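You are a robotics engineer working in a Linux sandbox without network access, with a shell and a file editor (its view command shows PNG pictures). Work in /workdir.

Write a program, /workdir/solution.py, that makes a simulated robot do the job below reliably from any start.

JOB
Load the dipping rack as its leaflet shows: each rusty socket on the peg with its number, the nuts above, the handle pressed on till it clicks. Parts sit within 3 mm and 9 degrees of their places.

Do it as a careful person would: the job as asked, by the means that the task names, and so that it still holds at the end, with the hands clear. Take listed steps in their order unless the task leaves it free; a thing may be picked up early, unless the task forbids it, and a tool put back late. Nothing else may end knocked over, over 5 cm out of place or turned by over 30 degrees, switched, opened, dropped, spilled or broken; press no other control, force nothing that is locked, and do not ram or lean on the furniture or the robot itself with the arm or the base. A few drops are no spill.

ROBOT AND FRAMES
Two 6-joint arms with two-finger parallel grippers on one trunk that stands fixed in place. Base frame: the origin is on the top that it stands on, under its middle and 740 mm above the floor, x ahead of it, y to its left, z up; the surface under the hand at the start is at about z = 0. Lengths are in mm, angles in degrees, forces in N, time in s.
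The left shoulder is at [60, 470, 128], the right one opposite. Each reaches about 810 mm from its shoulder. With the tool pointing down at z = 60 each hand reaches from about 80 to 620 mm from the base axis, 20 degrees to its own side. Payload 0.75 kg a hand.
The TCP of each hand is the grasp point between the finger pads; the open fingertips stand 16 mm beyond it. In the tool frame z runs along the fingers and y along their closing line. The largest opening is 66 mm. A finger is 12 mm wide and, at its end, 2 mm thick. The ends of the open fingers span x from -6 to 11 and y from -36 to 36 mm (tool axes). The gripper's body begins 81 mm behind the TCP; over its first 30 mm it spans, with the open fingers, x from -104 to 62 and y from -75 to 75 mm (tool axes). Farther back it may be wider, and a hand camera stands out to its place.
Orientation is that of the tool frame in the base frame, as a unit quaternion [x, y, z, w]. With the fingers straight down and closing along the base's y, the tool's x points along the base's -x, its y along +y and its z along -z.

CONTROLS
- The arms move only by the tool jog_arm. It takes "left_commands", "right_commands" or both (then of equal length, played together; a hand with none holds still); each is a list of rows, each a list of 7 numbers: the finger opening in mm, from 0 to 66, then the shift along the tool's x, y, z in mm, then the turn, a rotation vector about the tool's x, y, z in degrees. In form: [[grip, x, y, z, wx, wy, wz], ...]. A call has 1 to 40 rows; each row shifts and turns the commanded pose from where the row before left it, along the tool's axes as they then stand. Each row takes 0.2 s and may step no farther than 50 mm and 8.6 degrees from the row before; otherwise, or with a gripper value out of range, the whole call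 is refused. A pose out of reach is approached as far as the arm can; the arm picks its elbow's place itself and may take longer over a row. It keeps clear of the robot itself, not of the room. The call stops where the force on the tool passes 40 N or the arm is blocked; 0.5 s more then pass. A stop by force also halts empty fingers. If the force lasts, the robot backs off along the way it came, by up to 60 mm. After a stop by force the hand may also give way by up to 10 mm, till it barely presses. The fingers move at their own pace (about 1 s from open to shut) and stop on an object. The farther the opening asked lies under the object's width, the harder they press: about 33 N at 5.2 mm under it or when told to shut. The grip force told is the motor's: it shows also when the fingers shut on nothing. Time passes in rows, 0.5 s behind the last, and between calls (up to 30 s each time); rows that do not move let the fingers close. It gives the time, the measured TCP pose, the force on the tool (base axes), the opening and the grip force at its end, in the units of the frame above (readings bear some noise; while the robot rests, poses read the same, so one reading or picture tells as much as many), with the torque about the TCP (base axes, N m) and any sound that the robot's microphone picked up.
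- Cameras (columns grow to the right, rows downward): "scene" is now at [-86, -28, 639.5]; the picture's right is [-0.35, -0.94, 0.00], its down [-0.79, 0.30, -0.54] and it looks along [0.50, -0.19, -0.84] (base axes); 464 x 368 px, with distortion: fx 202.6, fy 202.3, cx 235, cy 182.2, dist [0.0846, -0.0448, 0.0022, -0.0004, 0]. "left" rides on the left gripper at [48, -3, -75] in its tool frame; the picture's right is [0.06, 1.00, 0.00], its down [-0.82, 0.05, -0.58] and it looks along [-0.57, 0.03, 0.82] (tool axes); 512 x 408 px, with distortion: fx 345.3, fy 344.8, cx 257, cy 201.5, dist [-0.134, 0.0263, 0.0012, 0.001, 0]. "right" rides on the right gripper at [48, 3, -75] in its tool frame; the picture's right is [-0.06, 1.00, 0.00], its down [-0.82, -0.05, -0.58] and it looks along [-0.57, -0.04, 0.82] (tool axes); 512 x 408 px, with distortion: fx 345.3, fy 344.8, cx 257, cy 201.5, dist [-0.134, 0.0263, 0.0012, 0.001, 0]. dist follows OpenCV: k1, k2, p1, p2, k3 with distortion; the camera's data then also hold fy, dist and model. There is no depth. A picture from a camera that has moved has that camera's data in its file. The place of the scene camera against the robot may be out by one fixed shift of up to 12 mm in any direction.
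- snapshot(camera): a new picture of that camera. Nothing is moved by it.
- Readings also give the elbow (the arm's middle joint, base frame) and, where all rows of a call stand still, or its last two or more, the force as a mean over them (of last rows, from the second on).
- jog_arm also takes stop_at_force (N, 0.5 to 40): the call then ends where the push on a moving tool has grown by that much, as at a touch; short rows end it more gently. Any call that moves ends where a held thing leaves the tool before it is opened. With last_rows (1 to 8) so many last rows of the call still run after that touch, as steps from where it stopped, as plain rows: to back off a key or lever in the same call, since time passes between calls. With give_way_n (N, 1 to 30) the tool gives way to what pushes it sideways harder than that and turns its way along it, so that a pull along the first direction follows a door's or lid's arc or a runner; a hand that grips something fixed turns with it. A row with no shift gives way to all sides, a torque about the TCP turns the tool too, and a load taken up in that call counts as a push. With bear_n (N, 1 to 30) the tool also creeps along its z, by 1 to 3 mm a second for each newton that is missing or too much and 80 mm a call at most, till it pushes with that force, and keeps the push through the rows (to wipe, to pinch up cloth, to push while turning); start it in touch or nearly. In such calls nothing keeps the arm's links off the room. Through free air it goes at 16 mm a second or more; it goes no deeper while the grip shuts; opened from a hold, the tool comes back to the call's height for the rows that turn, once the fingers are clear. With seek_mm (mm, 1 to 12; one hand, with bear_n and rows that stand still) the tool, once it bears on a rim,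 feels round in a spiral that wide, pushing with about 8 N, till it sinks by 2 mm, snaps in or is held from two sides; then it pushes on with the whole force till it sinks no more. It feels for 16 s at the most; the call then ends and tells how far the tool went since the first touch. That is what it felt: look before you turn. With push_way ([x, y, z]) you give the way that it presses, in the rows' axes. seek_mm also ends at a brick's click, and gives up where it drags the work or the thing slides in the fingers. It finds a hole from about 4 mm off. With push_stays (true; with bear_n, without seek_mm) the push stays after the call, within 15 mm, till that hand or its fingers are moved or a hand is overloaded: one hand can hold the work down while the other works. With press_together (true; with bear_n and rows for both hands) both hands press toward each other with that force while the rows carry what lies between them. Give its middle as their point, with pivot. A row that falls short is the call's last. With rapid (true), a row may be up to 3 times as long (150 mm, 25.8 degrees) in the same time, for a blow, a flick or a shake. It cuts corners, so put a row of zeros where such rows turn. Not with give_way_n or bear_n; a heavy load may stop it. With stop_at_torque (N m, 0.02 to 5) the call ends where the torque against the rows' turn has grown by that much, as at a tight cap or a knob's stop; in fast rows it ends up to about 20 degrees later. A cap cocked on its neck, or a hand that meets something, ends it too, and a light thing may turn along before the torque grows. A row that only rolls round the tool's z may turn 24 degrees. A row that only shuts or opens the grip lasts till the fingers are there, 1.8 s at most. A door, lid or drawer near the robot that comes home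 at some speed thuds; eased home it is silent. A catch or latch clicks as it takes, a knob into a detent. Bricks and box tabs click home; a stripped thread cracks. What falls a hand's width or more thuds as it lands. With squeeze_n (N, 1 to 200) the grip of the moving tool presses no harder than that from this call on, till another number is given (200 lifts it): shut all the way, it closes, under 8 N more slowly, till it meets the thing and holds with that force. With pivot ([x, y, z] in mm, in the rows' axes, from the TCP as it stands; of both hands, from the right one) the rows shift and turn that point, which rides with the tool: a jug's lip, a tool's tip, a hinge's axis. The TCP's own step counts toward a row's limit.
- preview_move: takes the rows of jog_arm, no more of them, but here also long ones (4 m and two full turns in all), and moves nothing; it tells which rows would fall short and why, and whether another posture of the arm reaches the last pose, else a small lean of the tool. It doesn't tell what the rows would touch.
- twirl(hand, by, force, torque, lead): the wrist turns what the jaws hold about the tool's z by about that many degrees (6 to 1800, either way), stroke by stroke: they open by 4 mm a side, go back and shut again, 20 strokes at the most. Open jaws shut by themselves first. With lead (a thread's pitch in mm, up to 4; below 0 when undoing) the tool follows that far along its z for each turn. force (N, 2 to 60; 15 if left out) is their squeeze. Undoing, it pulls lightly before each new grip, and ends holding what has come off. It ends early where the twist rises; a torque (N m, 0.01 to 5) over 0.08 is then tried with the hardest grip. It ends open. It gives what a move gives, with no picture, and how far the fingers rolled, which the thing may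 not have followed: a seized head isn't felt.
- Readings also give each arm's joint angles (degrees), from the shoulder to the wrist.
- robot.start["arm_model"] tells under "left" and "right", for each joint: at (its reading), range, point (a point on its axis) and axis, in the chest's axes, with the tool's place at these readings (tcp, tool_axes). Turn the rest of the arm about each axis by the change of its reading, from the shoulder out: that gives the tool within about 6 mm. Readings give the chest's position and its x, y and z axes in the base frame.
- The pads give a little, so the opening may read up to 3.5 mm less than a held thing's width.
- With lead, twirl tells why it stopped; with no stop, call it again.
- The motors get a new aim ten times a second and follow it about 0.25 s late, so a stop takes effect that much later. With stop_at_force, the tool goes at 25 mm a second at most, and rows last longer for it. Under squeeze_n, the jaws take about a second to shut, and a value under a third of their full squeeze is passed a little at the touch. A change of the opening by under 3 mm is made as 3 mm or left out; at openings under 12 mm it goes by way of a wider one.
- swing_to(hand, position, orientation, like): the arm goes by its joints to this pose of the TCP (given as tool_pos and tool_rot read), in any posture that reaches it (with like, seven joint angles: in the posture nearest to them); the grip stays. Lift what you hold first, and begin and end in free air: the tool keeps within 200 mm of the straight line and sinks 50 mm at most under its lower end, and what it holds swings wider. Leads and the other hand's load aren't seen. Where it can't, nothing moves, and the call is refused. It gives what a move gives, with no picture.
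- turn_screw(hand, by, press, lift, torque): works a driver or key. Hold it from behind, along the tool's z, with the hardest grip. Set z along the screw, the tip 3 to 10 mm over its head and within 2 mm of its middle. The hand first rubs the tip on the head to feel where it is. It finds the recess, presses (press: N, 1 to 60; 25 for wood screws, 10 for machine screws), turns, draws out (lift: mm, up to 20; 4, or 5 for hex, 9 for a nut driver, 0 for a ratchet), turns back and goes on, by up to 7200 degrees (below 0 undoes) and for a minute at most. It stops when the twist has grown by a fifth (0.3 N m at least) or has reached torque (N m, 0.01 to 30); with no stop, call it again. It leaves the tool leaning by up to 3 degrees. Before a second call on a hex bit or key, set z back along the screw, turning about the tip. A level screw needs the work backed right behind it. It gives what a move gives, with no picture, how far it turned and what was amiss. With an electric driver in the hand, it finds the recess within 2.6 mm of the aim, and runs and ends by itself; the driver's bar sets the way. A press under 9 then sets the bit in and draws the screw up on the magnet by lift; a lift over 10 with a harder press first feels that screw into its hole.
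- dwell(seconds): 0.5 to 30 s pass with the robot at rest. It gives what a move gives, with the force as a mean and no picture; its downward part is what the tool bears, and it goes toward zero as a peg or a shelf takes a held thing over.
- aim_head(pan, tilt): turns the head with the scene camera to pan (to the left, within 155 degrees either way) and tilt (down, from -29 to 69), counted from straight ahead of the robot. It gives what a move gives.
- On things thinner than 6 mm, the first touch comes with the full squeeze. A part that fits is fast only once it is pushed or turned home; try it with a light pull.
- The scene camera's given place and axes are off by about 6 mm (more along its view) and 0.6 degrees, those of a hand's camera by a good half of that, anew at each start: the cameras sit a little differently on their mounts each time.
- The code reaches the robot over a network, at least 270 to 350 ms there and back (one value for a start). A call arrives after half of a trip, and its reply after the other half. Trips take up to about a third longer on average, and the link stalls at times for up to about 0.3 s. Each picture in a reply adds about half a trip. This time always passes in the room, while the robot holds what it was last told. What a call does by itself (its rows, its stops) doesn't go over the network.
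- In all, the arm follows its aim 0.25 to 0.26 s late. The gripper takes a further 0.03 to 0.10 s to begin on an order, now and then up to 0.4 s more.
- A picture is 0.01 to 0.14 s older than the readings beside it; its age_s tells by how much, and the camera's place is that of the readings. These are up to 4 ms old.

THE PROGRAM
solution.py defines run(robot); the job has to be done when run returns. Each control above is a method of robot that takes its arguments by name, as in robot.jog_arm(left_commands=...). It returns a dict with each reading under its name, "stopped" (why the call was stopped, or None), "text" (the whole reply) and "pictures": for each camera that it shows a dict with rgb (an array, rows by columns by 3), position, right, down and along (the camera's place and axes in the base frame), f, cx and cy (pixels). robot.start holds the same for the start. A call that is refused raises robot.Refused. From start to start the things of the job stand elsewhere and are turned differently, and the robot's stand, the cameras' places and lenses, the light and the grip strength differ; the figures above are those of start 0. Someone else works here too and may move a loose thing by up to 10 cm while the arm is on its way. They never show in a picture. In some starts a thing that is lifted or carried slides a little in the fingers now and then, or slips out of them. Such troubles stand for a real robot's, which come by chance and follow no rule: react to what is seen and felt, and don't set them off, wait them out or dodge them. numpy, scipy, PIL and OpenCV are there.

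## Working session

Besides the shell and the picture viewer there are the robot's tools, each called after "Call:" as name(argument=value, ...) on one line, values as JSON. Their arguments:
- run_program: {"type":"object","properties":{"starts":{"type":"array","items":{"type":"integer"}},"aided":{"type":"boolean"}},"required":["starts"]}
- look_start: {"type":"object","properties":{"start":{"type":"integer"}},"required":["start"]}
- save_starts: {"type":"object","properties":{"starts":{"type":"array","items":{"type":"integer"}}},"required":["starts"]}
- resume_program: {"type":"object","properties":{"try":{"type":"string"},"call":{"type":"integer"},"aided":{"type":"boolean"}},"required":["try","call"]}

Start 0 reads:
clock: 0.0
left_tool_pos: [323.4, 140.3, 214.8]
left_tool_rot: [0.003, 1.0, 0.007, -0.005]
left_wrist_force: [-0.1, -0.8, -0.2]
left_torque: [-0.02, 0.0, 0.04]
left_finger_gap: 65.9
left_grip_force: 0.1
left_joint angles: [51.4, 13.0, 0.0, 75.6, 0.0, 92.4, 51.1]
left_elbow: [138.0, 371.9, 407.0]
right_tool_pos: [300.9, -184.0, 275.1]
right_tool_rot: [-0.003, 1.0, -0.004, -0.005]
right_wrist_force: [0.3, -0.2, -0.2]
right_torque: [-0.03, 0.03, 0.01]
right_finger_gap: 65.9
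right_grip_force: 0.0
right_joint angles: [49.9, 4.2, 0.0, 75.9, 0.1, 100.8, 49.6]
right_elbow: [112.1, -407.9, 423.0]
chest position: [0.2, 0.1, 128.2]
chest axes: [[1.0, 0.0, 0.0], [0.0, 1.0, 0.0], [0.0, 0.0, 1.0]]
head pan, tilt: [-20.7, 57.5]
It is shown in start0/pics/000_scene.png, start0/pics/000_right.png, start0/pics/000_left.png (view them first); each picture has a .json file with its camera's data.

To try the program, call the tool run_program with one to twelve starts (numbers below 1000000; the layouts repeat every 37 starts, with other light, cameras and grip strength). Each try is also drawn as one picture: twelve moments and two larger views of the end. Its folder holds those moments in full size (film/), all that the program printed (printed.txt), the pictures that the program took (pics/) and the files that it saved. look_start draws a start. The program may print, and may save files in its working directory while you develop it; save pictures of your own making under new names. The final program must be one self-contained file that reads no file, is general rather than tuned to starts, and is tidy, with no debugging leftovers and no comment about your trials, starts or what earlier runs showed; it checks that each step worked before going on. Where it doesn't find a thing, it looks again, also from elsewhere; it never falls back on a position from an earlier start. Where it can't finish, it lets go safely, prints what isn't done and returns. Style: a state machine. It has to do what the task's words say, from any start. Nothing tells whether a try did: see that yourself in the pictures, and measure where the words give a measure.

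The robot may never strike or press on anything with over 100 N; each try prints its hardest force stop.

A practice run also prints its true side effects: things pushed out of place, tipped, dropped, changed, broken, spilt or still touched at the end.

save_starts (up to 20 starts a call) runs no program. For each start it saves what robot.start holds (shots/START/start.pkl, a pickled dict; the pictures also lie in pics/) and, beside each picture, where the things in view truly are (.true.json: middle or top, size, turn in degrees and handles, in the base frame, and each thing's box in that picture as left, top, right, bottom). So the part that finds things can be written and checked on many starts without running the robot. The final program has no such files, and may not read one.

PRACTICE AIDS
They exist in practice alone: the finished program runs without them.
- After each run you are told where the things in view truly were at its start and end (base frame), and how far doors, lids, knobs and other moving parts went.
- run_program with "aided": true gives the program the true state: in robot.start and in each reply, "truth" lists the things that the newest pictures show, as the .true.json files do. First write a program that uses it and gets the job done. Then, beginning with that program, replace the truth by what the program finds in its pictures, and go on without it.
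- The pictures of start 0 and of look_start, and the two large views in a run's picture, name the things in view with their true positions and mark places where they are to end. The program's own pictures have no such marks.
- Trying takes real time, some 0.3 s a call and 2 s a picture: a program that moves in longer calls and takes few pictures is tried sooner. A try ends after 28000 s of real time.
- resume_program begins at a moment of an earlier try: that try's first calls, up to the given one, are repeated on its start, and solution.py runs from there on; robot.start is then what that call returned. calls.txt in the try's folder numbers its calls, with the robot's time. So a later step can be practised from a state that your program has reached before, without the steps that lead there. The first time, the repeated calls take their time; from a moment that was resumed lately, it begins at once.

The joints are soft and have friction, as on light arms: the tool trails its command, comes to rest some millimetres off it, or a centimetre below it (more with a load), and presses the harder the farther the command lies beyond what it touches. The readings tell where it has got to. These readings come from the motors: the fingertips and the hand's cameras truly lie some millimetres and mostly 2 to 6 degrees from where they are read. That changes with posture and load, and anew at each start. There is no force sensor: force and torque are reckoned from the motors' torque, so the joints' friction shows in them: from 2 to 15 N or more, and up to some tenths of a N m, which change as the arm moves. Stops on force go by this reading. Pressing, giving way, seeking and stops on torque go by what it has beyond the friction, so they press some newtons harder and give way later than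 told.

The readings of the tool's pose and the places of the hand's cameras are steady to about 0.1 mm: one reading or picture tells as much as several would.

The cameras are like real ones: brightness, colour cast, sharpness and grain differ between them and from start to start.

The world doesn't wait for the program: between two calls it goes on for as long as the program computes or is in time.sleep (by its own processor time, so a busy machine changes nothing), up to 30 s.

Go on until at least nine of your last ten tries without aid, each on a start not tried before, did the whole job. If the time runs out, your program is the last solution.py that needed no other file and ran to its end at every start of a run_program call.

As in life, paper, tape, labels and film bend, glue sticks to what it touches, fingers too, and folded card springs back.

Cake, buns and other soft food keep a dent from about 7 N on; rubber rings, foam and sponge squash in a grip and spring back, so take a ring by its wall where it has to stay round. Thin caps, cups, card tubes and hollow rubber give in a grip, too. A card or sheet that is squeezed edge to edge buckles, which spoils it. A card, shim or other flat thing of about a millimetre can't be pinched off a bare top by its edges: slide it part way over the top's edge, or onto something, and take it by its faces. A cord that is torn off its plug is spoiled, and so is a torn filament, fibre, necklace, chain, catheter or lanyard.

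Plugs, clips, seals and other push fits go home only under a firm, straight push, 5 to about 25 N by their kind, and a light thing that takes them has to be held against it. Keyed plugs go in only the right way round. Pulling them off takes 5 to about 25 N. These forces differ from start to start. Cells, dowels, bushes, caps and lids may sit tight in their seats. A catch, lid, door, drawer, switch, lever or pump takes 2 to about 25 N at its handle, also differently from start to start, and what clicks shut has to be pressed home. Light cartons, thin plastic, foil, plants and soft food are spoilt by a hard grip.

```bash
cd /workdir; ls -laR . | head -50; cat start0/pics/*.json; nproc; free -g; python3 -V
```

```text
.:
total 16
drwxr-xr-x  4 agent agent 4096 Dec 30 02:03 .
drwxr-xr-x 22 root  root  4096 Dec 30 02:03 ..
drwxr-xr-x  2 agent agent 4096 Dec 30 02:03 pics
drwxr-xr-x  3 agent agent 4096 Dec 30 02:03 start0

./pics:
total 8
drwxr-xr-x 2 agent agent 4096 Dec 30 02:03 .
drwxr-xr-x 4 agent agent 4096 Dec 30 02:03 ..

./start0:
total 12
drwxr-xr-x 3 agent agent 4096 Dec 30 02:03 .
drwxr-xr-x 4 agent agent 4096 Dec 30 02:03 ..
drwxr-xr-x 2 agent agent 4096 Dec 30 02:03 pics

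./start0/pics:
total 884
drwxr-xr-x 2 agent agent   4096 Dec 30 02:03 .
drwxr-xr-x 3 agent agent   4096 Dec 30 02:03 ..
-rw-r--r-- 1 agent agent    271 Jan  1  1970 000_left.json
-rw-r--r-- 1 agent agent 284492 Jan  1  1970 000_left.png
-rw-r--r-- 1 agent agent    273 Jan  1  1970 000_right.json
-rw-r--r-- 1 agent agent 331633 Jan  1  1970 000_right.png
-rw-r--r-- 1 agent agent    273 Jan  1  1970 000_scene.json
-rw-r--r-- 1 agent agent 264483 Jan  1  1970 000_scene.png
{"position": [276.4, 136.2, 289.6], "right": [-0.0556, 0.9984, 0.0125], "down": [0.8224, 0.0386, 0.5675], "along": [0.5662, 0.0418, -0.8233], "f": 345.3, "cx": 257.0, "cy": 201.5, "fy": 344.8, "dist": [-0.134, 0.0263, 0.0012, 0.001, 0], "model": "radial", "age_s": 0.117}{"position": [253.5, -180.4, 350.6], "right": [0.0546, 0.9984, -0.0108], "down": [0.8226, -0.0388, 0.5674], "along": [0.566, -0.0399, -0.8234], "f": 345.3, "cx": 257.0, "cy": 201.5, "fy": 344.8, "dist": [-0.134, 0.0263, 0.0012, 0.001, 0], "model": "radial", "age_s": 0.114}{"position": [-86.0, -28.0, 639.5], "right": [-0.3541, -0.9352, 0.0], "down": [-0.7884, 0.2985, -0.5379], "along": [0.503, -0.1905, -0.843], "f": 202.6, "cx": 235.0, "cy": 182.2, "fy": 202.3, "dist": [0.0846, -0.0448, 0.0022, -0.0004, 0], "model": "radial", "age_s": 0.101}2
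               total        used        free      shared  buff/cache   available
Mem:               3           0           3           0           0           3
Swap:              0           0           0
Python 3.13.15
```

View /workdir/start0/pics/000_scene.png

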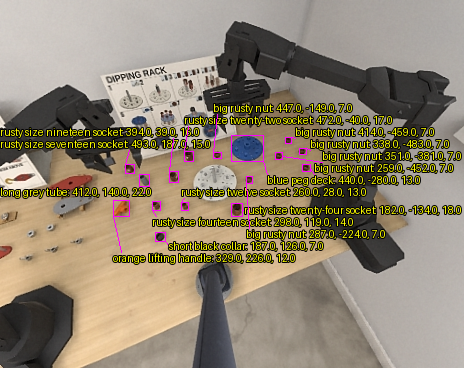

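View /workdir/start0/pics/000_right.png

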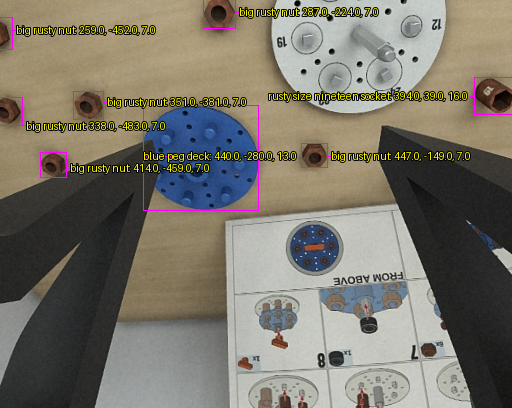

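View /workdir/start0/pics/000_left.png

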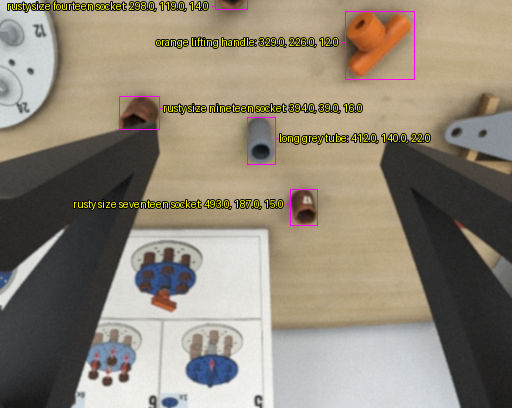

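Call:
save_starts(starts=[0,1,2,3,4,5,6,7,8,9,10,11,12,13,14,15,16,17,18,19])

```text
shots/0: start.pkl, pics/000_scene.true.json, pics/000_right.true.json, pics/000_left.true.json
shots/1: start.pkl, pics/000_scene.true.json, pics/000_right.true.json, pics/000_left.true.json
shots/2: start.pkl, pics/000_scene.true.json, pics/000_right.true.json, pics/000_left.true.json
shots/3: start.pkl, pics/000_scene.true.json, pics/000_right.true.json, pics/000_left.true.json
shots/4: start.pkl, pics/000_scene.true.json, pics/000_right.true.json, pics/000_left.true.json
shots/5: start.pkl, pics/000_scene.true.json, pics/000_right.true.json, pics/000_left.true.json
shots/6: start.pkl, pics/000_scene.true.json, pics/000_right.true.json, pics/000_left.true.json
shots/7: start.pkl, pics/000_scene.true.json, pics/000_right.true.json, pics/000_left.true.json
shots/8: start.pkl, pics/000_scene.true.json, pics/000_right.true.json, pics/000_left.true.json
shots/9: start.pkl, pics/000_scene.true.json, pics/000_right.true.json, pics/000_left.true.json
shots/10: start.pkl, pics/000_scene.true.json, pics/000_right.true.json, pics/000_left.true.json
shots/11: start.pkl, pics/000_scene.true.json, pics/000_right.true.json, pics/000_left.true.json
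shots/12: start.pkl, pics/000_scene.true.json, pics/000_right.true.json, pics/000_left.true.json
shots/13: start.pkl, pics/000_scene.true.json, pics/000_right.true.json, pics/000_left.true.json
shots/14: start.pkl, pics/000_scene.true.json, pics/000_right.true.json, pics/000_left.true.json
shots/15: start.pkl, pics/000_scene.true.json, pics/000_right.true.json, pics/000_left.true.json
shots/16: start.pkl, pics/000_scene.true.json, pics/000_right.true.json, pics/000_left.true.json
shots/17: start.pkl, pics/000_scene.true.json, pics/000_right.true.json, pics/000_left.true.json
shots/18: start.pkl, pics/000_scene.true.json, pics/000_right.true.json, pics/000_left.true.json
shots/19: start.pkl, pics/000_scene.true.json, pics/000_right.true.json, pics/000_left.true.json
```

Call:
look_start(start=1)

```text
clock: 0.0
left_tool_pos: [288.3, 10.0, 213.3]
left_tool_rot: [0.003, 1.0, 0.009, -0.004]
left_wrist_force: [-0.3, 0.1, -0.2]
left_torque: [0.04, 0.0, -0.02]
left_finger_gap: 66.0
left_grip_force: 0.1
left_joint angles: [63.6, 37.2, 0.0, 36.8, 0.0, 107.0, 63.3]
left_elbow: [162.0, 265.0, 330.9]
right_tool_pos: [313.1, -277.8, 340.3]
right_tool_rot: [-0.001, 1.0, -0.004, -0.004]
right_wrist_force: [0.0, -0.6, -0.4]
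right_torque: [0.01, 0.03, -0.03]
right_finger_gap: 66.0
right_grip_force: 0.1
right_joint angles: [37.3, -3.5, 0.0, 72.2, 0.0, 112.0, 37.1]
right_elbow: [93.0, -445.0, 431.0]
chest position: [0.1, 0.1, 128.0]
chest axes: [[1.0, 0.0, 0.0], [0.0, 1.0, 0.0], [0.0, 0.0, 1.0]]
head pan, tilt: [3.3, 60.0]
pictures: runs/002_start1/pics/000_scene.png, runs/002_start1/pics/000_right.png, runs/002_start1/pics/000_left.png
```

```bash
cd /workdir; ls -R shots/0 runs; cat shots/0/pics/000_scene.true.json; echo; python3 -c "
import pickle
s=pickle.load(open('shots/0/start.pkl','rb'))
for k,v in s.items():
    if k=='pictures':
        for c,p in v.items(): print(c,{a:(b if a!='rgb' else b.shape) for a,b in p.items()})
    else: print(k,':',v)
"; pip list 2>/dev/null
```

```text
runs:
002_start1

runs/002_start1:
pics

runs/002_start1/pics:
000_left.json
000_left.png
000_right.json
000_right.png
000_scene.json
000_scene.png

shots/0:
pics
start.pkl

shots/0/pics:
000_left.json
000_left.png
000_left.true.json
000_right.json
000_right.png
000_right.true.json
000_scene.json
000_scene.png
000_scene.true.json
{"time_s": 0.0, "things": [{"name": "rusty size twelve socket", "centre": [260.0, 28.0, 13.0], "size": [18.0, 18.0, 25.0], "yaw": -160.0, "tilt": 0, "foot_top_z": [0.0, 25.0], "box": [181, 202, 188, 210]}, {"name": "rusty size fourteen socket", "centre": [298.0, 119.0, 14.0], "size": [20.0, 20.0, 27.0], "yaw": 33.0, "tilt": 0, "foot_top_z": [0.0, 27.0], "box": [152, 201, 160, 210]}, {"name": "rusty size seventeen socket", "centre": [493.0, 187.0, 15.0], "size": [24.0, 24.0, 29.0], "yaw": -98.0, "tilt": 0, "foot_top_z": [0.0, 29.0], "box": [125, 164, 134, 173]}, {"name": "rusty size nineteen socket", "centre": [394.0, 39.0, 16.0], "size": [26.0, 26.0, 31.0], "yaw": 145.0, "tilt": 0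, "foot_top_z": [0.0, 31.0], "box": [169, 171, 178, 182]}, {"name": "rusty size twenty-two socket", "centre": [472.0, -40.0, 17.0], "size": [30.0, 30.0, 33.0], "yaw": -135.0, "tilt": 0, "foot_top_z": [0.0, 33.0], "box": [184, 151, 193, 161]}, {"name": "rusty size twenty-four socket", "centre": [182.0, -134.0, 18.0], "size": [33.0, 33.0, 36.0], "yaw": -32.0, "tilt": 0, "foot_top_z": [0.0, 36.0], "box": [231, 203, 242, 216]}, {"name": "long grey tube", "centre": [412.0, 140.0, 22.0], "size": [22.0, 22.0, 44.0], "yaw": -83.0, "tilt": 0, "foot_top_z": [0.0, 44.0], "box": [139, 174, 149, 186]}, {"name": "blue peg deck", "centre": [440.0, -280.0, 13.0], "size": [136.0, 136.0, 25.0], "yaw": -90.0, "tilt": 0, "foot_top_z": [0.0, 25.0], "box": [231, 135, 263, 161]}, {"name": "big rusty nut", "centre": [259.0, -452.0, 7.0], "size": [24.0, 28.0, 13.0], "yaw": -42.0, "tilt": 0, "foot_top_z": [0.0, 13.0], "box": [302, 164, 310, 171]}, {"name": "big rusty nut", "centre": [351.0, -381.0, 7.0], "size": [24.0, 28.0, 13.0], "yaw": 146.0, "tilt": 0, "foot_top_z": [0.0, 13.0], "box": [275, 152, 282, 159]}, {"name": "big rusty nut", "centre": [338.0, -483.0, 7.0], "size": [24.0, 28.0, 13.0], "yaw": -148.0, "tilt": 0, "foot_top_z": [0.0, 13.0], "box": [299, 148, 306, 154]}, {"name": "big rusty nut", "centre": [414.0, -459.0, 7.0], "size": [24.0, 28.0, 13.0], "yaw": 74.0, "tilt": 0, "foot_top_z": [0.0, 13.0], "box": [285, 137, 291, 143]}, {"name": "big rusty nut", "centre": [447.0, -149.0, 7.0], "size": [24.0, 28.0, 13.0], "yaw": -65.0, "tilt": 0, "foot_top_z": [0.0, 13.0], "box": [213, 152, 221, 158]}, {"name": "big rusty nut", "centre": [287.0, -224.0, 7.0], "size": [24.0, 28.0, 13.0], "yaw": -69.0, "tilt": 0, "foot_top_z": [0.0, 13.0], "box": [246, 176, 252, 183]}, {"name": "short black collar",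 "centre": [187.0, 126.0, 7.0], "size": [24.0, 24.0, 13.0], "yaw": -62.0, "tilt": 0, "foot_top_z": [0.0, 13.0], "box": [155, 232, 165, 241]}, {"name": "orange lifting handle", "centre": [329.0, 226.0, 12.0], "size": [56.0, 24.0, 34.0], "yaw": 141.0, "tilt": 103, "foot_top_z": [-4.0, 27.0], "box": [113, 200, 129, 216]}]}
stopped : None
text : clock: 0.0
left_tool_pos: [323.4, 140.3, 214.8]
left_tool_rot: [0.003, 1.0, 0.007, -0.005]
left_wrist_force: [-0.1, -0.8, -0.2]
left_torque: [-0.02, 0.0, 0.04]
left_finger_gap: 65.9
left_grip_force: 0.1
left_joint angles: [51.4, 13.0, 0.0, 75.6, 0.0, 92.4, 51.1]
left_elbow: [138.0, 371.9, 407.0]
right_tool_pos: [300.9, -184.0, 275.1]
right_tool_rot: [-0.003, 1.0, -0.004, -0.005]
right_wrist_force: [0.3, -0.2, -0.2]
right_torque: [-0.03, 0.03, 0.01]
right_finger_gap: 65.9
right_grip_force: 0.0
right_joint angles: [49.9, 4.2, 0.0, 75.9, 0.1, 100.8, 49.6]
right_elbow: [112.1, -407.9, 423.0]
chest position: [0.2, 0.1, 128.2]
chest axes: [[1.0, 0.0, 0.0], [0.0, 1.0, 0.0], [0.0, 0.0, 1.0]]
head pan, tilt: [-20.7, 57.5]
clock : 0.0
left_tool_pos : [323.4, 140.3, 214.8]
left_tool_rot : [0.003, 1.0, 0.007, -0.005]
left_wrist_force : [-0.1, -0.8, -0.2]
left_torque : [-0.02, 0.0, 0.04]
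left_finger_gap : 65.9
left_grip_force : 0.1
left_joint angles : [51.4, 13.0, 0.0, 75.6, 0.0, 92.4, 51.1]
left_elbow : [138.0, 371.9, 407.0]
right_tool_pos : [300.9, -184.0, 275.1]
right_tool_rot : [-0.003, 1.0, -0.004, -0.005]
right_wrist_force : [0.3, -0.2, -0.2]
right_torque : [-0.03, 0.03, 0.01]
right_finger_gap : 65.9
right_grip_force : 0.0
right_joint angles : [49.9, 4.2, 0.0, 75.9, 0.1, 100.8, 49.6]
right_elbow : [112.1, -407.9, 423.0]
chest position : [0.2, 0.1, 128.2]
chest axes : [[1.0, 0.0, 0.0], [0.0, 1.0, 0.0], [0.0, 0.0, 1.0]]
head pan, tilt : [-20.7, 57.5]
scene {'position': array([-86. , -28. , 639.5]), 'right': array([-0.3541, -0.9352,  0.    ]), 'down': array([-0.7884,  0.2985, -0.5379]), 'along': array([ 0.503 , -0.1905, -0.843 ]), 'f': 202.6, 'cx': 235.0, 'cy': 182.2, 'fy': 202.3, 'dist': array([ 0.0846, -0.0448,  0.0022, -0.0004,  0.    ]), 'model': 'radial', 'age_s': 0.101, 'rgb': (368, 464, 3)}
right {'position': array([ 253.5, -180.4,  350.6]), 'right': array([ 0.0546,  0.9984, -0.0108]), 'down': array([ 0.8226, -0.0388,  0.5674]), 'along': array([ 0.566 , -0.0399, -0.8234]), 'f': 345.3, 'cx': 257.0, 'cy': 201.5, 'fy': 344.8, 'dist': array([-0.134 ,  0.0263,  0.0012,  0.001 ,  0.    ]), 'model': 'radial', 'age_s': 0.114, 'rgb': (408, 512, 3)}
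left {'position': array([276.4, 136.2, 289.6]), 'right': array([-0.0556,  0.9984,  0.0125]), 'down': array([0.8224, 0.0386, 0.5675]), 'along': array([ 0.5662,  0.0418, -0.8233]), 'f': 345.3, 'cx': 257.0, 'cy': 201.5, 'fy': 344.8, 'dist': array([-0.134 ,  0.0263,  0.0012,  0.001 ,  0.    ]), 'model': 'radial', 'age_s': 0.117, 'rgb': (408, 512, 3)}
arm_model : {'left': {'at': [51.37, 12.97, 0.0, 75.57, 0.01, 92.44, 51.06], 'range': [[-175.0, 175.0], [-104.0, 70.0], [0.0, 0.0], [2.0, 178.0], [-175.0, 175.0], [-105.0, 126.0], [-175.0, 175.0]], 'point': [[60.0, 470.0, -48.0], [60.0, 470.0, 0.0], [60.0, 470.0, 0.0], [138.3, 372.0, 279.0], [263.1, 215.8, 284.1], [325.5, 137.7, 286.6], [324.3, 139.1, 181.9]], 'axis': [[0.0, 0.0, -1.0], [0.7812, 0.6242, 0.0], [0.0, 0.0, 0.0], [0.7812, 0.6242, 0.0], [-0.624, 0.781, -0.0254], [0.7812, 0.6242, -0.0002], [0.0108, -0.0133, 0.9999]], 'slides': [False, False, False, False, False, False, False], 'tcp': [323.4, 140.4, 86.9], 'tool_axes': [[-0.9999, 0.0046, 0.0101], [0.0047, 0.9999, 0.0132], [-0.01, 0.0133, -0.9999]]}, 'right': {'at': [49.85, 4.16, 0.0, 75.88, 0.12, 100.76, 49.57], 'range': [[-175.0, 175.0], [-104.0, 70.0], [0.0, 0.0], [2.0, 178.0], [-175.0, 175.0], [-105.0, 126.0], [-175.0, 175.0]], 'point': [[60.0, -470.0, -48.0], [60.0, -470.0, 0.0], [60.0, -470.0, 0.0], [112.3, -408.0, 294.9], [239.3, -257.4, 329.5], [302.8, -182.1, 346.8], [301.7, -183.1, 242.1]], 'axis': [[0.0, 0.0, 1.0], [-0.7644, 0.6447, 0.0], [0.0, 0.0, 0.0], [-0.7644, 0.6447, 0.0], [0.635, 0.7529, 0.173], [-0.7646, 0.6445, 0.002], [-0.0106, -0.0094, -0.9999]], 'slides': [False, False, False, False, False, False, False], 'tcp': [300.8, -184.0, 147.1], 'tool_axes': [[-0.9999, -0.0046, 0.0098], [-0.0046, 0.9999, -0.0093], [-0.0098, -0.0094, -0.9999]]}}
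```

View /workdir/runs/002_start1/pics/000_scene.png

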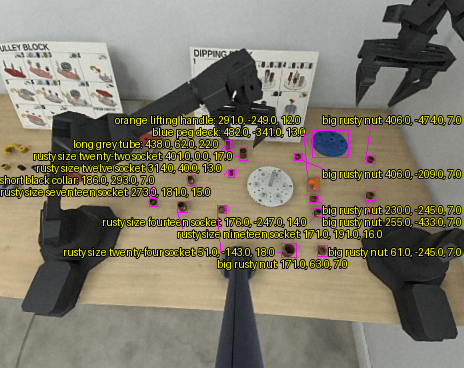

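Call:
save_starts(starts=[20,21,22,23,24,25,26,27,28,29,30,31,32,33,34,35,36])

```text
shots/20: start.pkl, pics/000_scene.true.json, pics/000_right.true.json, pics/000_left.true.json
shots/21: start.pkl, pics/000_scene.true.json, pics/000_right.true.json, pics/000_left.true.json
shots/22: start.pkl, pics/000_scene.true.json, pics/000_right.true.json, pics/000_left.true.json
shots/23: start.pkl, pics/000_scene.true.json, pics/000_right.true.json, pics/000_left.true.json
shots/24: start.pkl, pics/000_scene.true.json, pics/000_right.true.json, pics/000_left.true.json
shots/25: start.pkl, pics/000_scene.true.json, pics/000_right.true.json, pics/000_left.true.json
shots/26: start.pkl, pics/000_scene.true.json, pics/000_right.true.json, pics/000_left.true.json
shots/27: start.pkl, pics/000_scene.true.json, pics/000_right.true.json, pics/000_left.true.json
shots/28: start.pkl, pics/000_scene.true.json, pics/000_right.true.json, pics/000_left.true.json
shots/29: start.pkl, pics/000_scene.true.json, pics/000_right.true.json, pics/000_left.true.json
shots/30: start.pkl, pics/000_scene.true.json, pics/000_right.true.json, pics/000_left.true.json
shots/31: start.pkl, pics/000_scene.true.json, pics/000_right.true.json, pics/000_left.true.json
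shots/32: start.pkl, pics/000_scene.true.json, pics/000_right.true.json, pics/000_left.true.json
shots/33: start.pkl, pics/000_scene.true.json, pics/000_right.true.json, pics/000_left.true.json
shots/34: start.pkl, pics/000_scene.true.json, pics/000_right.true.json, pics/000_left.true.json
shots/35: start.pkl, pics/000_scene.true.json, pics/000_right.true.json, pics/000_left.true.json
shots/36: start.pkl, pics/000_scene.true.json, pics/000_right.true.json, pics/000_left.true.json
```

```bash
cd /workdir; mkdir -p tmp; python3 -c "
import cv2, numpy as np
ims=[cv2.imread(f'shots/{i}/pics/000_scene.png') for i in range(12)]
print([i.shape for i in ims])
rows=[np.hstack(ims[r*4:r*4+4]) for r in range(3)]
cv2.imwrite('tmp/m.png',np.vstack(rows))
"; python3 -c "import cv2, scipy, numpy; print(cv2.__version__, scipy.__version__, numpy.__version__)"; python3 -c "import torch" ; python3 -c "import sklearn"; python3 -c "import matplotlib"; which gcc g++ cc
```

```text
[(368, 464, 3), (368, 464, 3), (368, 464, 3), (368, 464, 3), (368, 464, 3), (368, 464, 3), (368, 464, 3), (368, 464, 3), (368, 464, 3), (368, 464, 3), (368, 464, 3), (368, 464, 3)]
4.12.0 1.16.1 2.3.5Traceback (most recent call last):
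  File "<string>", line 1, in <module>
    import torch
ModuleNotFoundError: No module named 'torch'
Traceback (most recent call last):
  File "<string>", line 1, in <module>
    import sklearn
ModuleNotFoundError: No module named 'sklearn'
Traceback (most recent call last):
  File "<string>", line 1, in <module>
    import matplotlib
ModuleNotFoundError: No module named 'matplotlib'
which: no gcc in (/usr/local/sbin:/usr/local/bin:/usr/sbin:/usr/bin:/sbin:/bin)
which: no g++ in (/usr/local/sbin:/usr/local/bin:/usr/sbin:/usr/bin:/sbin:/bin)
which: no cc in (/usr/local/sbin:/usr/local/bin:/usr/sbin:/usr/bin:/sbin:/bin)
```

View /workdir/tmp/m.png

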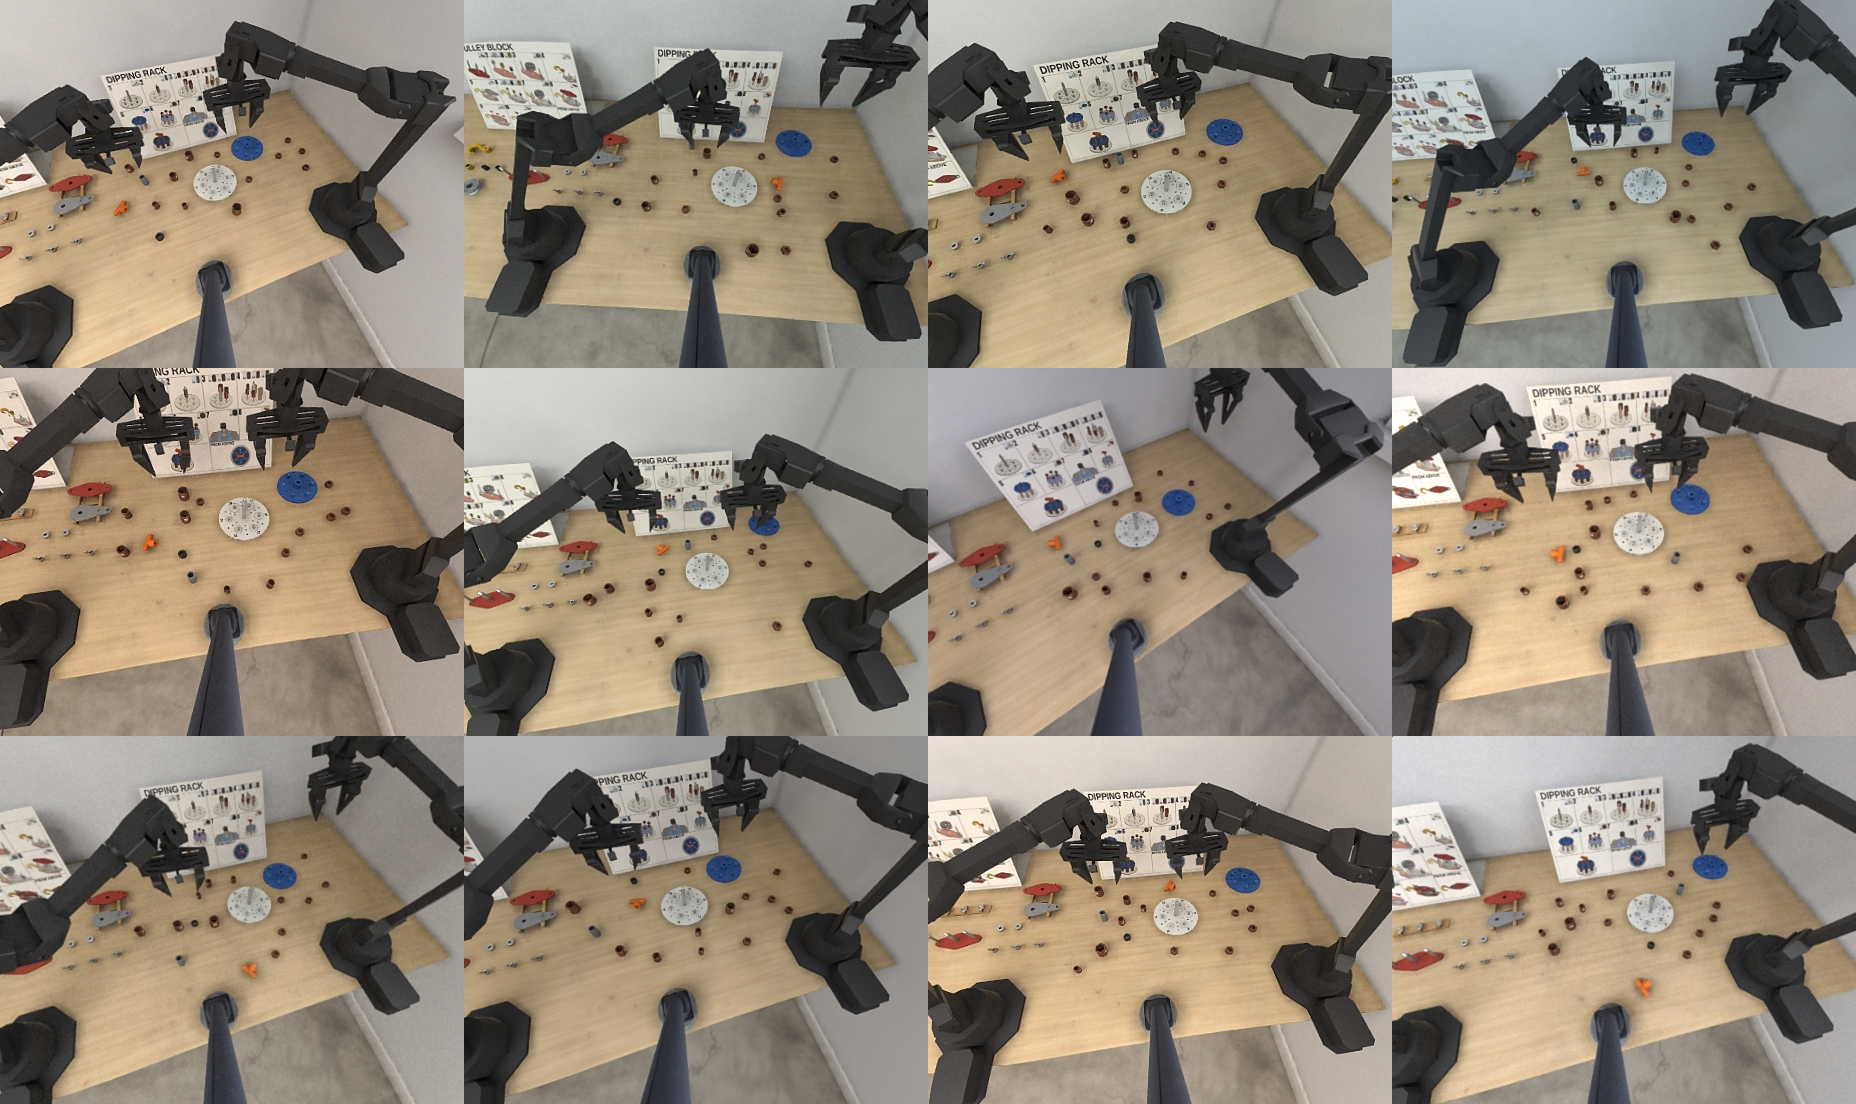

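```bash
cd /workdir; cat > tmp/tab.py <<'E'
import json,glob,pickle,numpy as np,collections
D=collections.defaultdict(list)
for i in range(37):
    seen={}
    for c in ['scene','left','right']:
        for t in json.load(open(f'shots/{i}/pics/000_{c}.true.json'))['things']:
            seen[(t['name'],tuple(t['centre']))]=t
    s=pickle.load(open(f'shots/{i}/start.pkl','rb'))
    print(i,len(seen),s['left_tool_pos'],s['right_tool_pos'],s['head pan, tilt'],s['pictures']['scene']['position'],s['pictures']['scene']['f'],s['pictures']['left']['f'],s['pictures']['left']['rgb'].shape)
    for (n,c),t in seen.items(): D[n].append((i,t))
for n,l in D.items():
    c=np.array([t['centre'] for i,t in l])
    print(n,len(l),c.min(0),c.max(0),set(tuple(t['size']) for i,t in l),set(t['tilt'] for i,t in l),set(k for i,t in l for k in t))
for n in ['orange lifting handle','blue peg deck']:
    for i,t in D[n]: print(i,t['centre'],t['yaw'],t['tilt'],t['foot_top_z'])
E
python3 tmp/tab.py
```

```text
0 16 [323.4, 140.3, 214.8] [300.9, -184.0, 275.1] [-20.7, 57.5] [-86.  -28.  639.5] 202.6 345.3 (408, 512, 3)
1 16 [288.3, 10.0, 213.3] [313.1, -277.8, 340.3] [3.3, 60.0] [-84.5   4.3 636.2] 203.1 345.3 (408, 512, 3)
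2 16 [329.6, 125.8, 239.8] [367.7, -194.6, 215.5] [-19.2, 57.3] [-85.1 -26.1 639.8] 232.9 345.3 (408, 512, 3)
3 16 [351.4, 34.8, 213.6] [339.8, -315.0, 304.9] [-4.7, 56.2] [-79.4  -6.7 641.3] 204.9 345.3 (408, 512, 3)
4 16 [344.7, 72.5, 214.1] [306.7, -172.9, 242.4] [-8.1, 63.2] [-89.9 -10.  632. ] 234.1 345.3 (408, 512, 3)
5 16 [337.5, 101.2, 244.6] [294.2, -194.7, 264.2] [-7.9, 52.1] [-74.9 -11.8 647.2] 203.4 345.3 (408, 512, 3)
6 16 [397.0, 470.1, 294.0] [322.3, -491.2, 300.9] [-32.3, 60.3] [-96.4 -40.2 635.7] 206.0 345.3 (408, 512, 3)
7 16 [320.9, 145.2, 215.5] [317.6, -154.8, 215.0] [-8.3, 60.7] [-86.2 -10.9 635.2] 235.9 345.3 (408, 512, 3)
8 16 [288.1, 2.8, 213.5] [380.3, -436.6, 278.3] [-17.7, 59.1] [-86.8 -23.5 637.3] 205.5 345.3 (408, 512, 3)
9 16 [347.6, 54.7, 213.7] [362.3, -254.0, 248.7] [-16.9, 60.2] [-87.9 -21.9 635.9] 217.3 345.3 (408, 512, 3)
10 16 [334.7, 110.1, 214.7] [325.8, -134.8, 215.7] [-7.0, 57.6] [-81.6  -9.6 639.4] 210.5 345.3 (408, 512, 3)
11 16 [396.3, 469.8, 242.4] [330.0, -356.8, 248.0] [-13.9, 56.7] [-82.2 -19.3 640.6] 225.0 345.3 (408, 512, 3)
12 16 [282.3, 60.1, 272.5] [355.7, -301.6, 237.0] [-5.8, 61.4] [-86.8  -7.4 634.3] 204.2 345.3 (408, 512, 3)
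13 16 [288.1, -2.0, 212.9] [347.0, -398.3, 249.7] [-9.0, 54.5] [-78.  -13.  643.7] 206.9 345.3 (408, 512, 3)
14 16 [347.0, 59.0, 213.7] [377.2, -297.2, 216.1] [-9.2, 50.6] [-73.3 -14.1 649.6] 204.0 345.3 (408, 512, 3)
15 16 [349.4, 48.1, 213.8] [296.0, -193.0, 273.2] [-20.2, 60.0] [-89.  -26.1 636.2] 219.4 345.3 (408, 512, 3)
16 16 [287.5, 17.3, 214.3] [301.7, -289.6, 330.9] [-10.9, 59.0] [-84.3 -14.6 637.5] 217.4 345.3 (408, 512, 3)
17 16 [288.3, 1.8, 214.0] [288.1, -302.9, 321.7] [-20.8, 56.5] [-84.9 -28.5 640.8] 234.5 345.3 (408, 512, 3)
18 16 [349.8, 49.3, 213.9] [331.5, -381.8, 247.7] [-6.5, 67.8] [-96.5  -7.3 626.6] 206.1 345.3 (408, 512, 3)
19 16 [332.8, 114.7, 214.8] [295.8, -192.4, 304.9] [-9.8, 62.1] [-88.5 -12.4 633.4] 203.0 345.3 (408, 512, 3)
20 16 [288.8, -5.5, 213.7] [276.6, -313.6, 320.9] [-10.7, 61.7] [-88.  -13.6 633.9] 202.5 345.3 (408, 512, 3)
21 16 [333.7, 113.1, 214.8] [320.8, -148.3, 270.7] [-3.8, 60.2] [-84.9  -5.  635.8] 220.8 345.3 (408, 512, 3)
22 16 [344.7, 73.6, 247.5] [288.2, -203.7, 290.1] [-3.5, 55.7] [-78.7  -5.  642. ] 231.6 345.3 (408, 512, 3)
23 16 [288.6, -4.8, 213.8] [355.2, -358.7, 258.4] [-13.6, 57.0] [-82.5 -18.7 640.1] 213.1 345.3 (408, 512, 3)
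24 16 [287.7, 6.0, 213.9] [313.8, -407.5, 290.2] [-3.8, 61.4] [-86.7  -5.  634.2] 206.7 345.3 (408, 512, 3)
25 16 [344.2, 75.5, 214.2] [292.7, -197.9, 264.3] [-8.3, 54.6] [-78.  -12.  643.6] 205.3 345.3 (408, 512, 3)
26 16 [348.8, 52.1, 213.7] [269.2, -228.7, 333.6] [-3.5, 57.6] [-81.2  -4.8 639.3] 224.7 345.3 (408, 512, 3)
27 16 [341.0, 88.0, 214.3] [362.6, -206.0, 215.5] [-14.1, 53.7] [-78.5 -20.4 644.9] 221.0 345.3 (408, 512, 3)
28 16 [344.3, 72.0, 214.3] [279.3, -216.2, 301.0] [-8.5, 59.8] [-85.  -11.2 636.3] 218.8 345.3 (408, 512, 3)
29 16 [395.1, 470.0, 203.5] [336.9, -435.8, 302.7] [-18.2, 62.4] [-91.4 -22.5 633. ] 216.9 345.3 (408, 512, 3)
30 16 [343.1, 80.0, 214.2] [365.2, -201.1, 215.5] [-12.3, 60.2] [-86.4 -16.1 635.8] 214.5 345.3 (408, 512, 3)
31 16 [344.8, 74.4, 247.2] [363.7, -299.2, 249.8] [-10.4, 64.2] [-91.7 -12.6 630.8] 221.4 345.3 (408, 512, 3)
32 16 [327.0, 130.4, 215.0] [302.2, -182.0, 297.8] [-2.1, 60.3] [-84.9  -2.8 635.7] 203.7 345.3 (408, 512, 3)
33 16 [348.3, 58.5, 214.0] [366.0, -199.4, 215.0] [-5.5, 57.6] [-81.5  -7.6 639.3] 212.6 345.3 (408, 512, 3)
34 16 [331.9, 118.9, 249.7] [322.5, -141.9, 215.5] [-22.7, 57.1] [-86.5 -30.7 640.1] 202.5 345.3 (408, 512, 3)
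35 16 [347.3, 59.7, 235.3] [327.6, -259.6, 263.2] [-15.0, 54.4] [-79.8 -21.5 643.8] 227.5 345.3 (408, 512, 3)
36 16 [287.1, 28.7, 256.7] [269.5, -228.3, 318.4] [-18.6, 52.1] [-78.6 -27.5 647.3] 204.8 345.3 (408, 512, 3)
rusty size twelve socket 37 [  91. -341.   13.] [490. 247.  13.] {(18.0, 18.0, 25.0)} {0} {'tilt', 'name', 'box', 'yaw', 'foot_top_z', 'centre', 'size'}
rusty size fourteen socket 37 [  72. -247.   14.] [498. 283.  14.] {(20.0, 20.0, 27.0)} {0} {'tilt', 'name', 'box', 'yaw', 'foot_top_z', 'centre', 'size'}
rusty size seventeen socket 37 [ 94. -80.  15.] [493. 300.  15.] {(24.0, 24.0, 29.0)} {0} {'tilt', 'name', 'box', 'yaw', 'foot_top_z', 'centre', 'size'}
rusty size nineteen socket 37 [ 114. -134.   16.] [490. 273.  16.] {(26.0, 26.0, 31.0)} {0} {'tilt', 'name', 'box', 'yaw', 'foot_top_z', 'centre', 'size'}
rusty size twenty-two socket 37 [ 117. -278.   17.] [477. 300.  17.] {(30.0, 30.0, 33.0)} {0} {'tilt', 'name', 'box', 'yaw', 'foot_top_z', 'centre', 'size'}
rusty size twenty-four socket 37 [  51. -182.   18.] [545. 270.  18.] {(33.0, 33.0, 36.0)} {0} {'tilt', 'name', 'box', 'yaw', 'foot_top_z', 'centre', 'size'}
long grey tube 37 [  81. -331.   22.] [496. 233.  22.] {(22.0, 22.0, 44.0)} {0} {'tilt', 'name', 'box', 'yaw', 'foot_top_z', 'centre', 'size'}
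blue peg deck 37 [ 327. -497.   13.] [ 553. -268.   13.] {(136.0, 136.0, 25.0)} {0} {'tilt', 'name', 'box', 'yaw', 'foot_top_z', 'centre', 'size'}
big rusty nut 222 [  41. -555.    7.] [528.  63.   7.] {(24.0, 28.0, 13.0)} {0} {'tilt', 'name', 'box', 'yaw', 'foot_top_z', 'centre', 'size'}
short black collar 37 [ 111. -190.    7.] [498. 293.   7.] {(24.0, 24.0, 13.0)} {0} {'tilt', 'name', 'box', 'yaw', 'foot_top_z', 'centre', 'size'}
orange lifting handle 37 [  80. -327.   12.] [498. 227.  17.] {(56.0, 24.0, 34.0)} {0, 103} {'tilt', 'name', 'box', 'yaw', 'foot_top_z', 'centre', 'size'}
0 [329.0, 226.0, 12.0] 141.0 103 [-4.0, 27.0]
1 [291.0, -249.0, 12.0] -16.0 103 [-4.0, 27.0]
2 [432.0, 162.0, 12.0] 132.0 103 [-4.0, 27.0]
3 [403.0, 129.0, 12.0] -84.0 103 [-4.0, 27.0]
4 [270.0, 191.0, 12.0] 161.0 103 [-4.0, 27.0]
5 [444.0, 65.0, 12.0] -53.0 103 [-4.0, 27.0]
6 [419.0, 73.0, 12.0] -16.0 103 [-4.0, 27.0]
7 [277.0, 155.0, 12.0] -5.0 103 [-4.0, 27.0]
8 [88.0, -124.0, 12.0] -148.0 103 [-4.0, 27.0]
9 [374.0, 54.0, 12.0] 77.0 103 [-4.0, 27.0]
10 [457.0, -102.0, 12.0] 145.0 103 [-4.0, 27.0]
11 [80.0, -111.0, 12.0] -158.0 103 [-4.0, 27.0]
12 [476.0, -1.0, 12.0] -28.0 103 [-4.0, 27.0]
13 [90.0, -128.0, 12.0] -76.0 103 [-4.0, 27.0]
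14 [135.0, -163.0, 12.0] -136.0 103 [-4.0, 27.0]
15 [288.0, 102.0, 12.0] -154.0 103 [-4.0, 27.0]
16 [427.0, 72.0, 12.0] -112.0 103 [-4.0, 27.0]
17 [302.0, -327.0, 12.0] -69.0 103 [-4.0, 27.0]
18 [301.0, 138.0, 12.0] -172.0 103 [-4.0, 27.0]
19 [433.0, 107.0, 12.0] 35.0 103 [-4.0, 27.0]
20 [354.0, -23.0, 12.0] 177.0 103 [-4.0, 27.0]
21 [282.0, 120.0, 12.0] 106.0 103 [-4.0, 27.0]
22 [480.0, 100.0, 12.0] 157.0 103 [-4.0, 27.0]
23 [438.0, -14.0, 12.0] -134.0 103 [-4.0, 27.0]
24 [301.0, 197.0, 12.0] 158.0 103 [-4.0, 27.0]
25 [143.0, -124.0, 12.0] -161.0 103 [-4.0, 27.0]
26 [451.0, -82.0, 17.0] -95.0 0 [0.0, 34.0]
27 [498.0, 32.0, 12.0] 92.0 103 [-4.0, 27.0]
28 [362.0, 144.0, 12.0] 172.0 103 [-4.0, 27.0]
29 [438.0, -64.0, 12.0] -11.0 103 [-4.0, 27.0]
30 [456.0, -40.0, 12.0] -172.0 103 [-4.0, 27.0]
31 [266.0, 30.0, 12.0] -178.0 103 [-4.0, 27.0]
32 [374.0, 227.0, 12.0] -21.0 103 [-4.0, 27.0]
33 [420.0, 32.0, 12.0] 27.0 103 [-4.0, 27.0]
34 [159.0, -14.0, 12.0] -166.0 103 [-4.0, 27.0]
35 [425.0, 123.0, 12.0] -137.0 103 [-4.0, 27.0]
36 [278.0, 204.0, 12.0] 121.0 103 [-4.0, 27.0]
0 [440.0, -280.0, 13.0] -90.0 0 [0.0, 25.0]
1 [482.0, -341.0, 13.0] -20.0 0 [0.0, 25.0]
2 [450.0, -446.0, 13.0] 170.0 0 [0.0, 25.0]
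3 [515.0, -355.0, 13.0] -163.0 0 [0.0, 25.0]
4 [423.0, -300.0, 13.0] -94.0 0 [0.0, 25.0]
5 [529.0, -394.0, 13.0] 60.0 0 [0.0, 25.0]
6 [348.0, -407.0, 13.0] -89.0 0 [0.0, 25.0]
7 [436.0, -302.0, 13.0] 168.0 0 [0.0, 25.0]
8 [418.0, -366.0, 13.0] -89.0 0 [0.0, 25.0]
9 [444.0, -289.0, 13.0] -95.0 0 [0.0, 25.0]
10 [463.0, -399.0, 13.0] -126.0 0 [0.0, 25.0]
11 [482.0, -497.0, 13.0] -163.0 0 [0.0, 25.0]
12 [360.0, -304.0, 13.0] -93.0 0 [0.0, 25.0]
13 [348.0, -321.0, 13.0] -85.0 0 [0.0, 25.0]
14 [390.0, -321.0, 13.0] -97.0 0 [0.0, 25.0]
15 [410.0, -306.0, 13.0] -93.0 0 [0.0, 25.0]
16 [496.0, -384.0, 13.0] 16.0 0 [0.0, 25.0]
17 [442.0, -281.0, 13.0] -89.0 0 [0.0, 25.0]
18 [371.0, -268.0, 13.0] -94.0 0 [0.0, 25.0]
19 [422.0, -274.0, 13.0] -8.0 0 [0.0, 25.0]
20 [367.0, -328.0, 13.0] -104.0 0 [0.0, 25.0]
21 [327.0, -291.0, 13.0] 111.0 0 [0.0, 25.0]
22 [415.0, -283.0, 13.0] -96.0 0 [0.0, 25.0]
23 [435.0, -394.0, 13.0] 179.0 0 [0.0, 25.0]
24 [529.0, -378.0, 13.0] 171.0 0 [0.0, 25.0]
25 [436.0, -284.0, 13.0] -90.0 0 [0.0, 25.0]
26 [444.0, -290.0, 13.0] -91.0 0 [0.0, 25.0]
27 [419.0, -268.0, 13.0] -93.0 0 [0.0, 25.0]
28 [414.0, -312.0, 13.0] -87.0 0 [0.0, 25.0]
29 [431.0, -365.0, 13.0] -91.0 0 [0.0, 25.0]
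30 [440.0, -283.0, 13.0] -95.0 0 [0.0, 25.0]
31 [418.0, -283.0, 13.0] -84.0 0 [0.0, 25.0]
32 [390.0, -314.0, 13.0] -92.0 0 [0.0, 25.0]
33 [501.0, -393.0, 13.0] -166.0 0 [0.0, 25.0]
34 [444.0, -268.0, 13.0] -88.0 0 [0.0, 25.0]
35 [479.0, -465.0, 13.0] -47.0 0 [0.0, 25.0]
36 [553.0, -285.0, 13.0] -13.0 0 [0.0, 25.0]
```

```bash
cd /workdir; cat > solution.py <<'E'
import numpy as np, os, pickle
from scipy.spatial.transform import Rotation as Rot
def pose(r,h): return np.array(r[h+'_tool_pos']), Rot.from_quat(r[h+'_tool_rot'])
DOWN=Rot.from_quat([0,1,0,0])
def ori(yaw=0,pitch=0): return Rot.from_euler('z',yaw,degrees=True)*Rot.from_euler('y',-pitch,degrees=True)*DOWN
def rows(p,R,q,Q,g,step=30,ang=6):
    n=int(max(1,np.ceil(np.linalg.norm(q-p)/step),np.ceil(np.degrees((R.inv()*Q).magnitude())/ang)))
    w=(R.inv()*Q).as_rotvec()/n; out=[]
    for i in range(n):
        Ri=R*Rot.from_rotvec(w*i)
        out.append([g,*Ri.inv().apply((q-p)/n),*np.degrees(w)])
    return [[float(x) for x in r] for r in out]
def run(robot):
    print(os.getcwd(), os.path.exists('/workdir/tmp'), [a for a in dir(robot) if a[0]!='_'])
    r=robot.start
    print(r.get('truth'))
    def go(h,q,Q,g=66):
        nonlocal r
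        p,R=pose(r,h)
        r=robot.jog_arm(**{h+'_commands':rows(p,R,np.array(q,float),Q,g)})
        p,R=pose(r,h)
        print('GO',h,q,'->',p,np.round(np.degrees((Q.inv()*R).as_rotvec()),2),r['stopped'],list(r['pictures']),r[h+'_joint angles'],r[h+'_wrist_force'],r['clock'])
    go('left',[300,350,250],ori(0))
    print(r['text'])
    print(r.keys())
    go('right',[400,-80,260],ori(0,20))
    s=robot.snapshot(camera='right'); print(s['text'], s.keys())
    go('right',[450,-140,200],ori(0,25))
    s=robot.snapshot(camera='right')
    go('right',[450,-20,200],ori(0,25))
    s=robot.snapshot(camera='right')
    go('right',[450,-140,120],ori(0,25))
    s=robot.snapshot(camera='right')
    go('right',[450,-20,120],ori(0,25))
    s=robot.snapshot(camera='right')
    go('right',[400,-100,200],ori(0,0))
    go('right',[270,-110,150],ori(0,-20))
    s=robot.snapshot(camera='right')
    go('right',[250,-110,110],ori(0,0))
    s=robot.snapshot(camera='right')
    go('right',[400,-280,70],ori(0,0))
    s=robot.snapshot(camera='right')
    go('right',[300,-400,250],ori(0,0))
    s=robot.snapshot(camera='scene')
E
```

```text
(no output)
```

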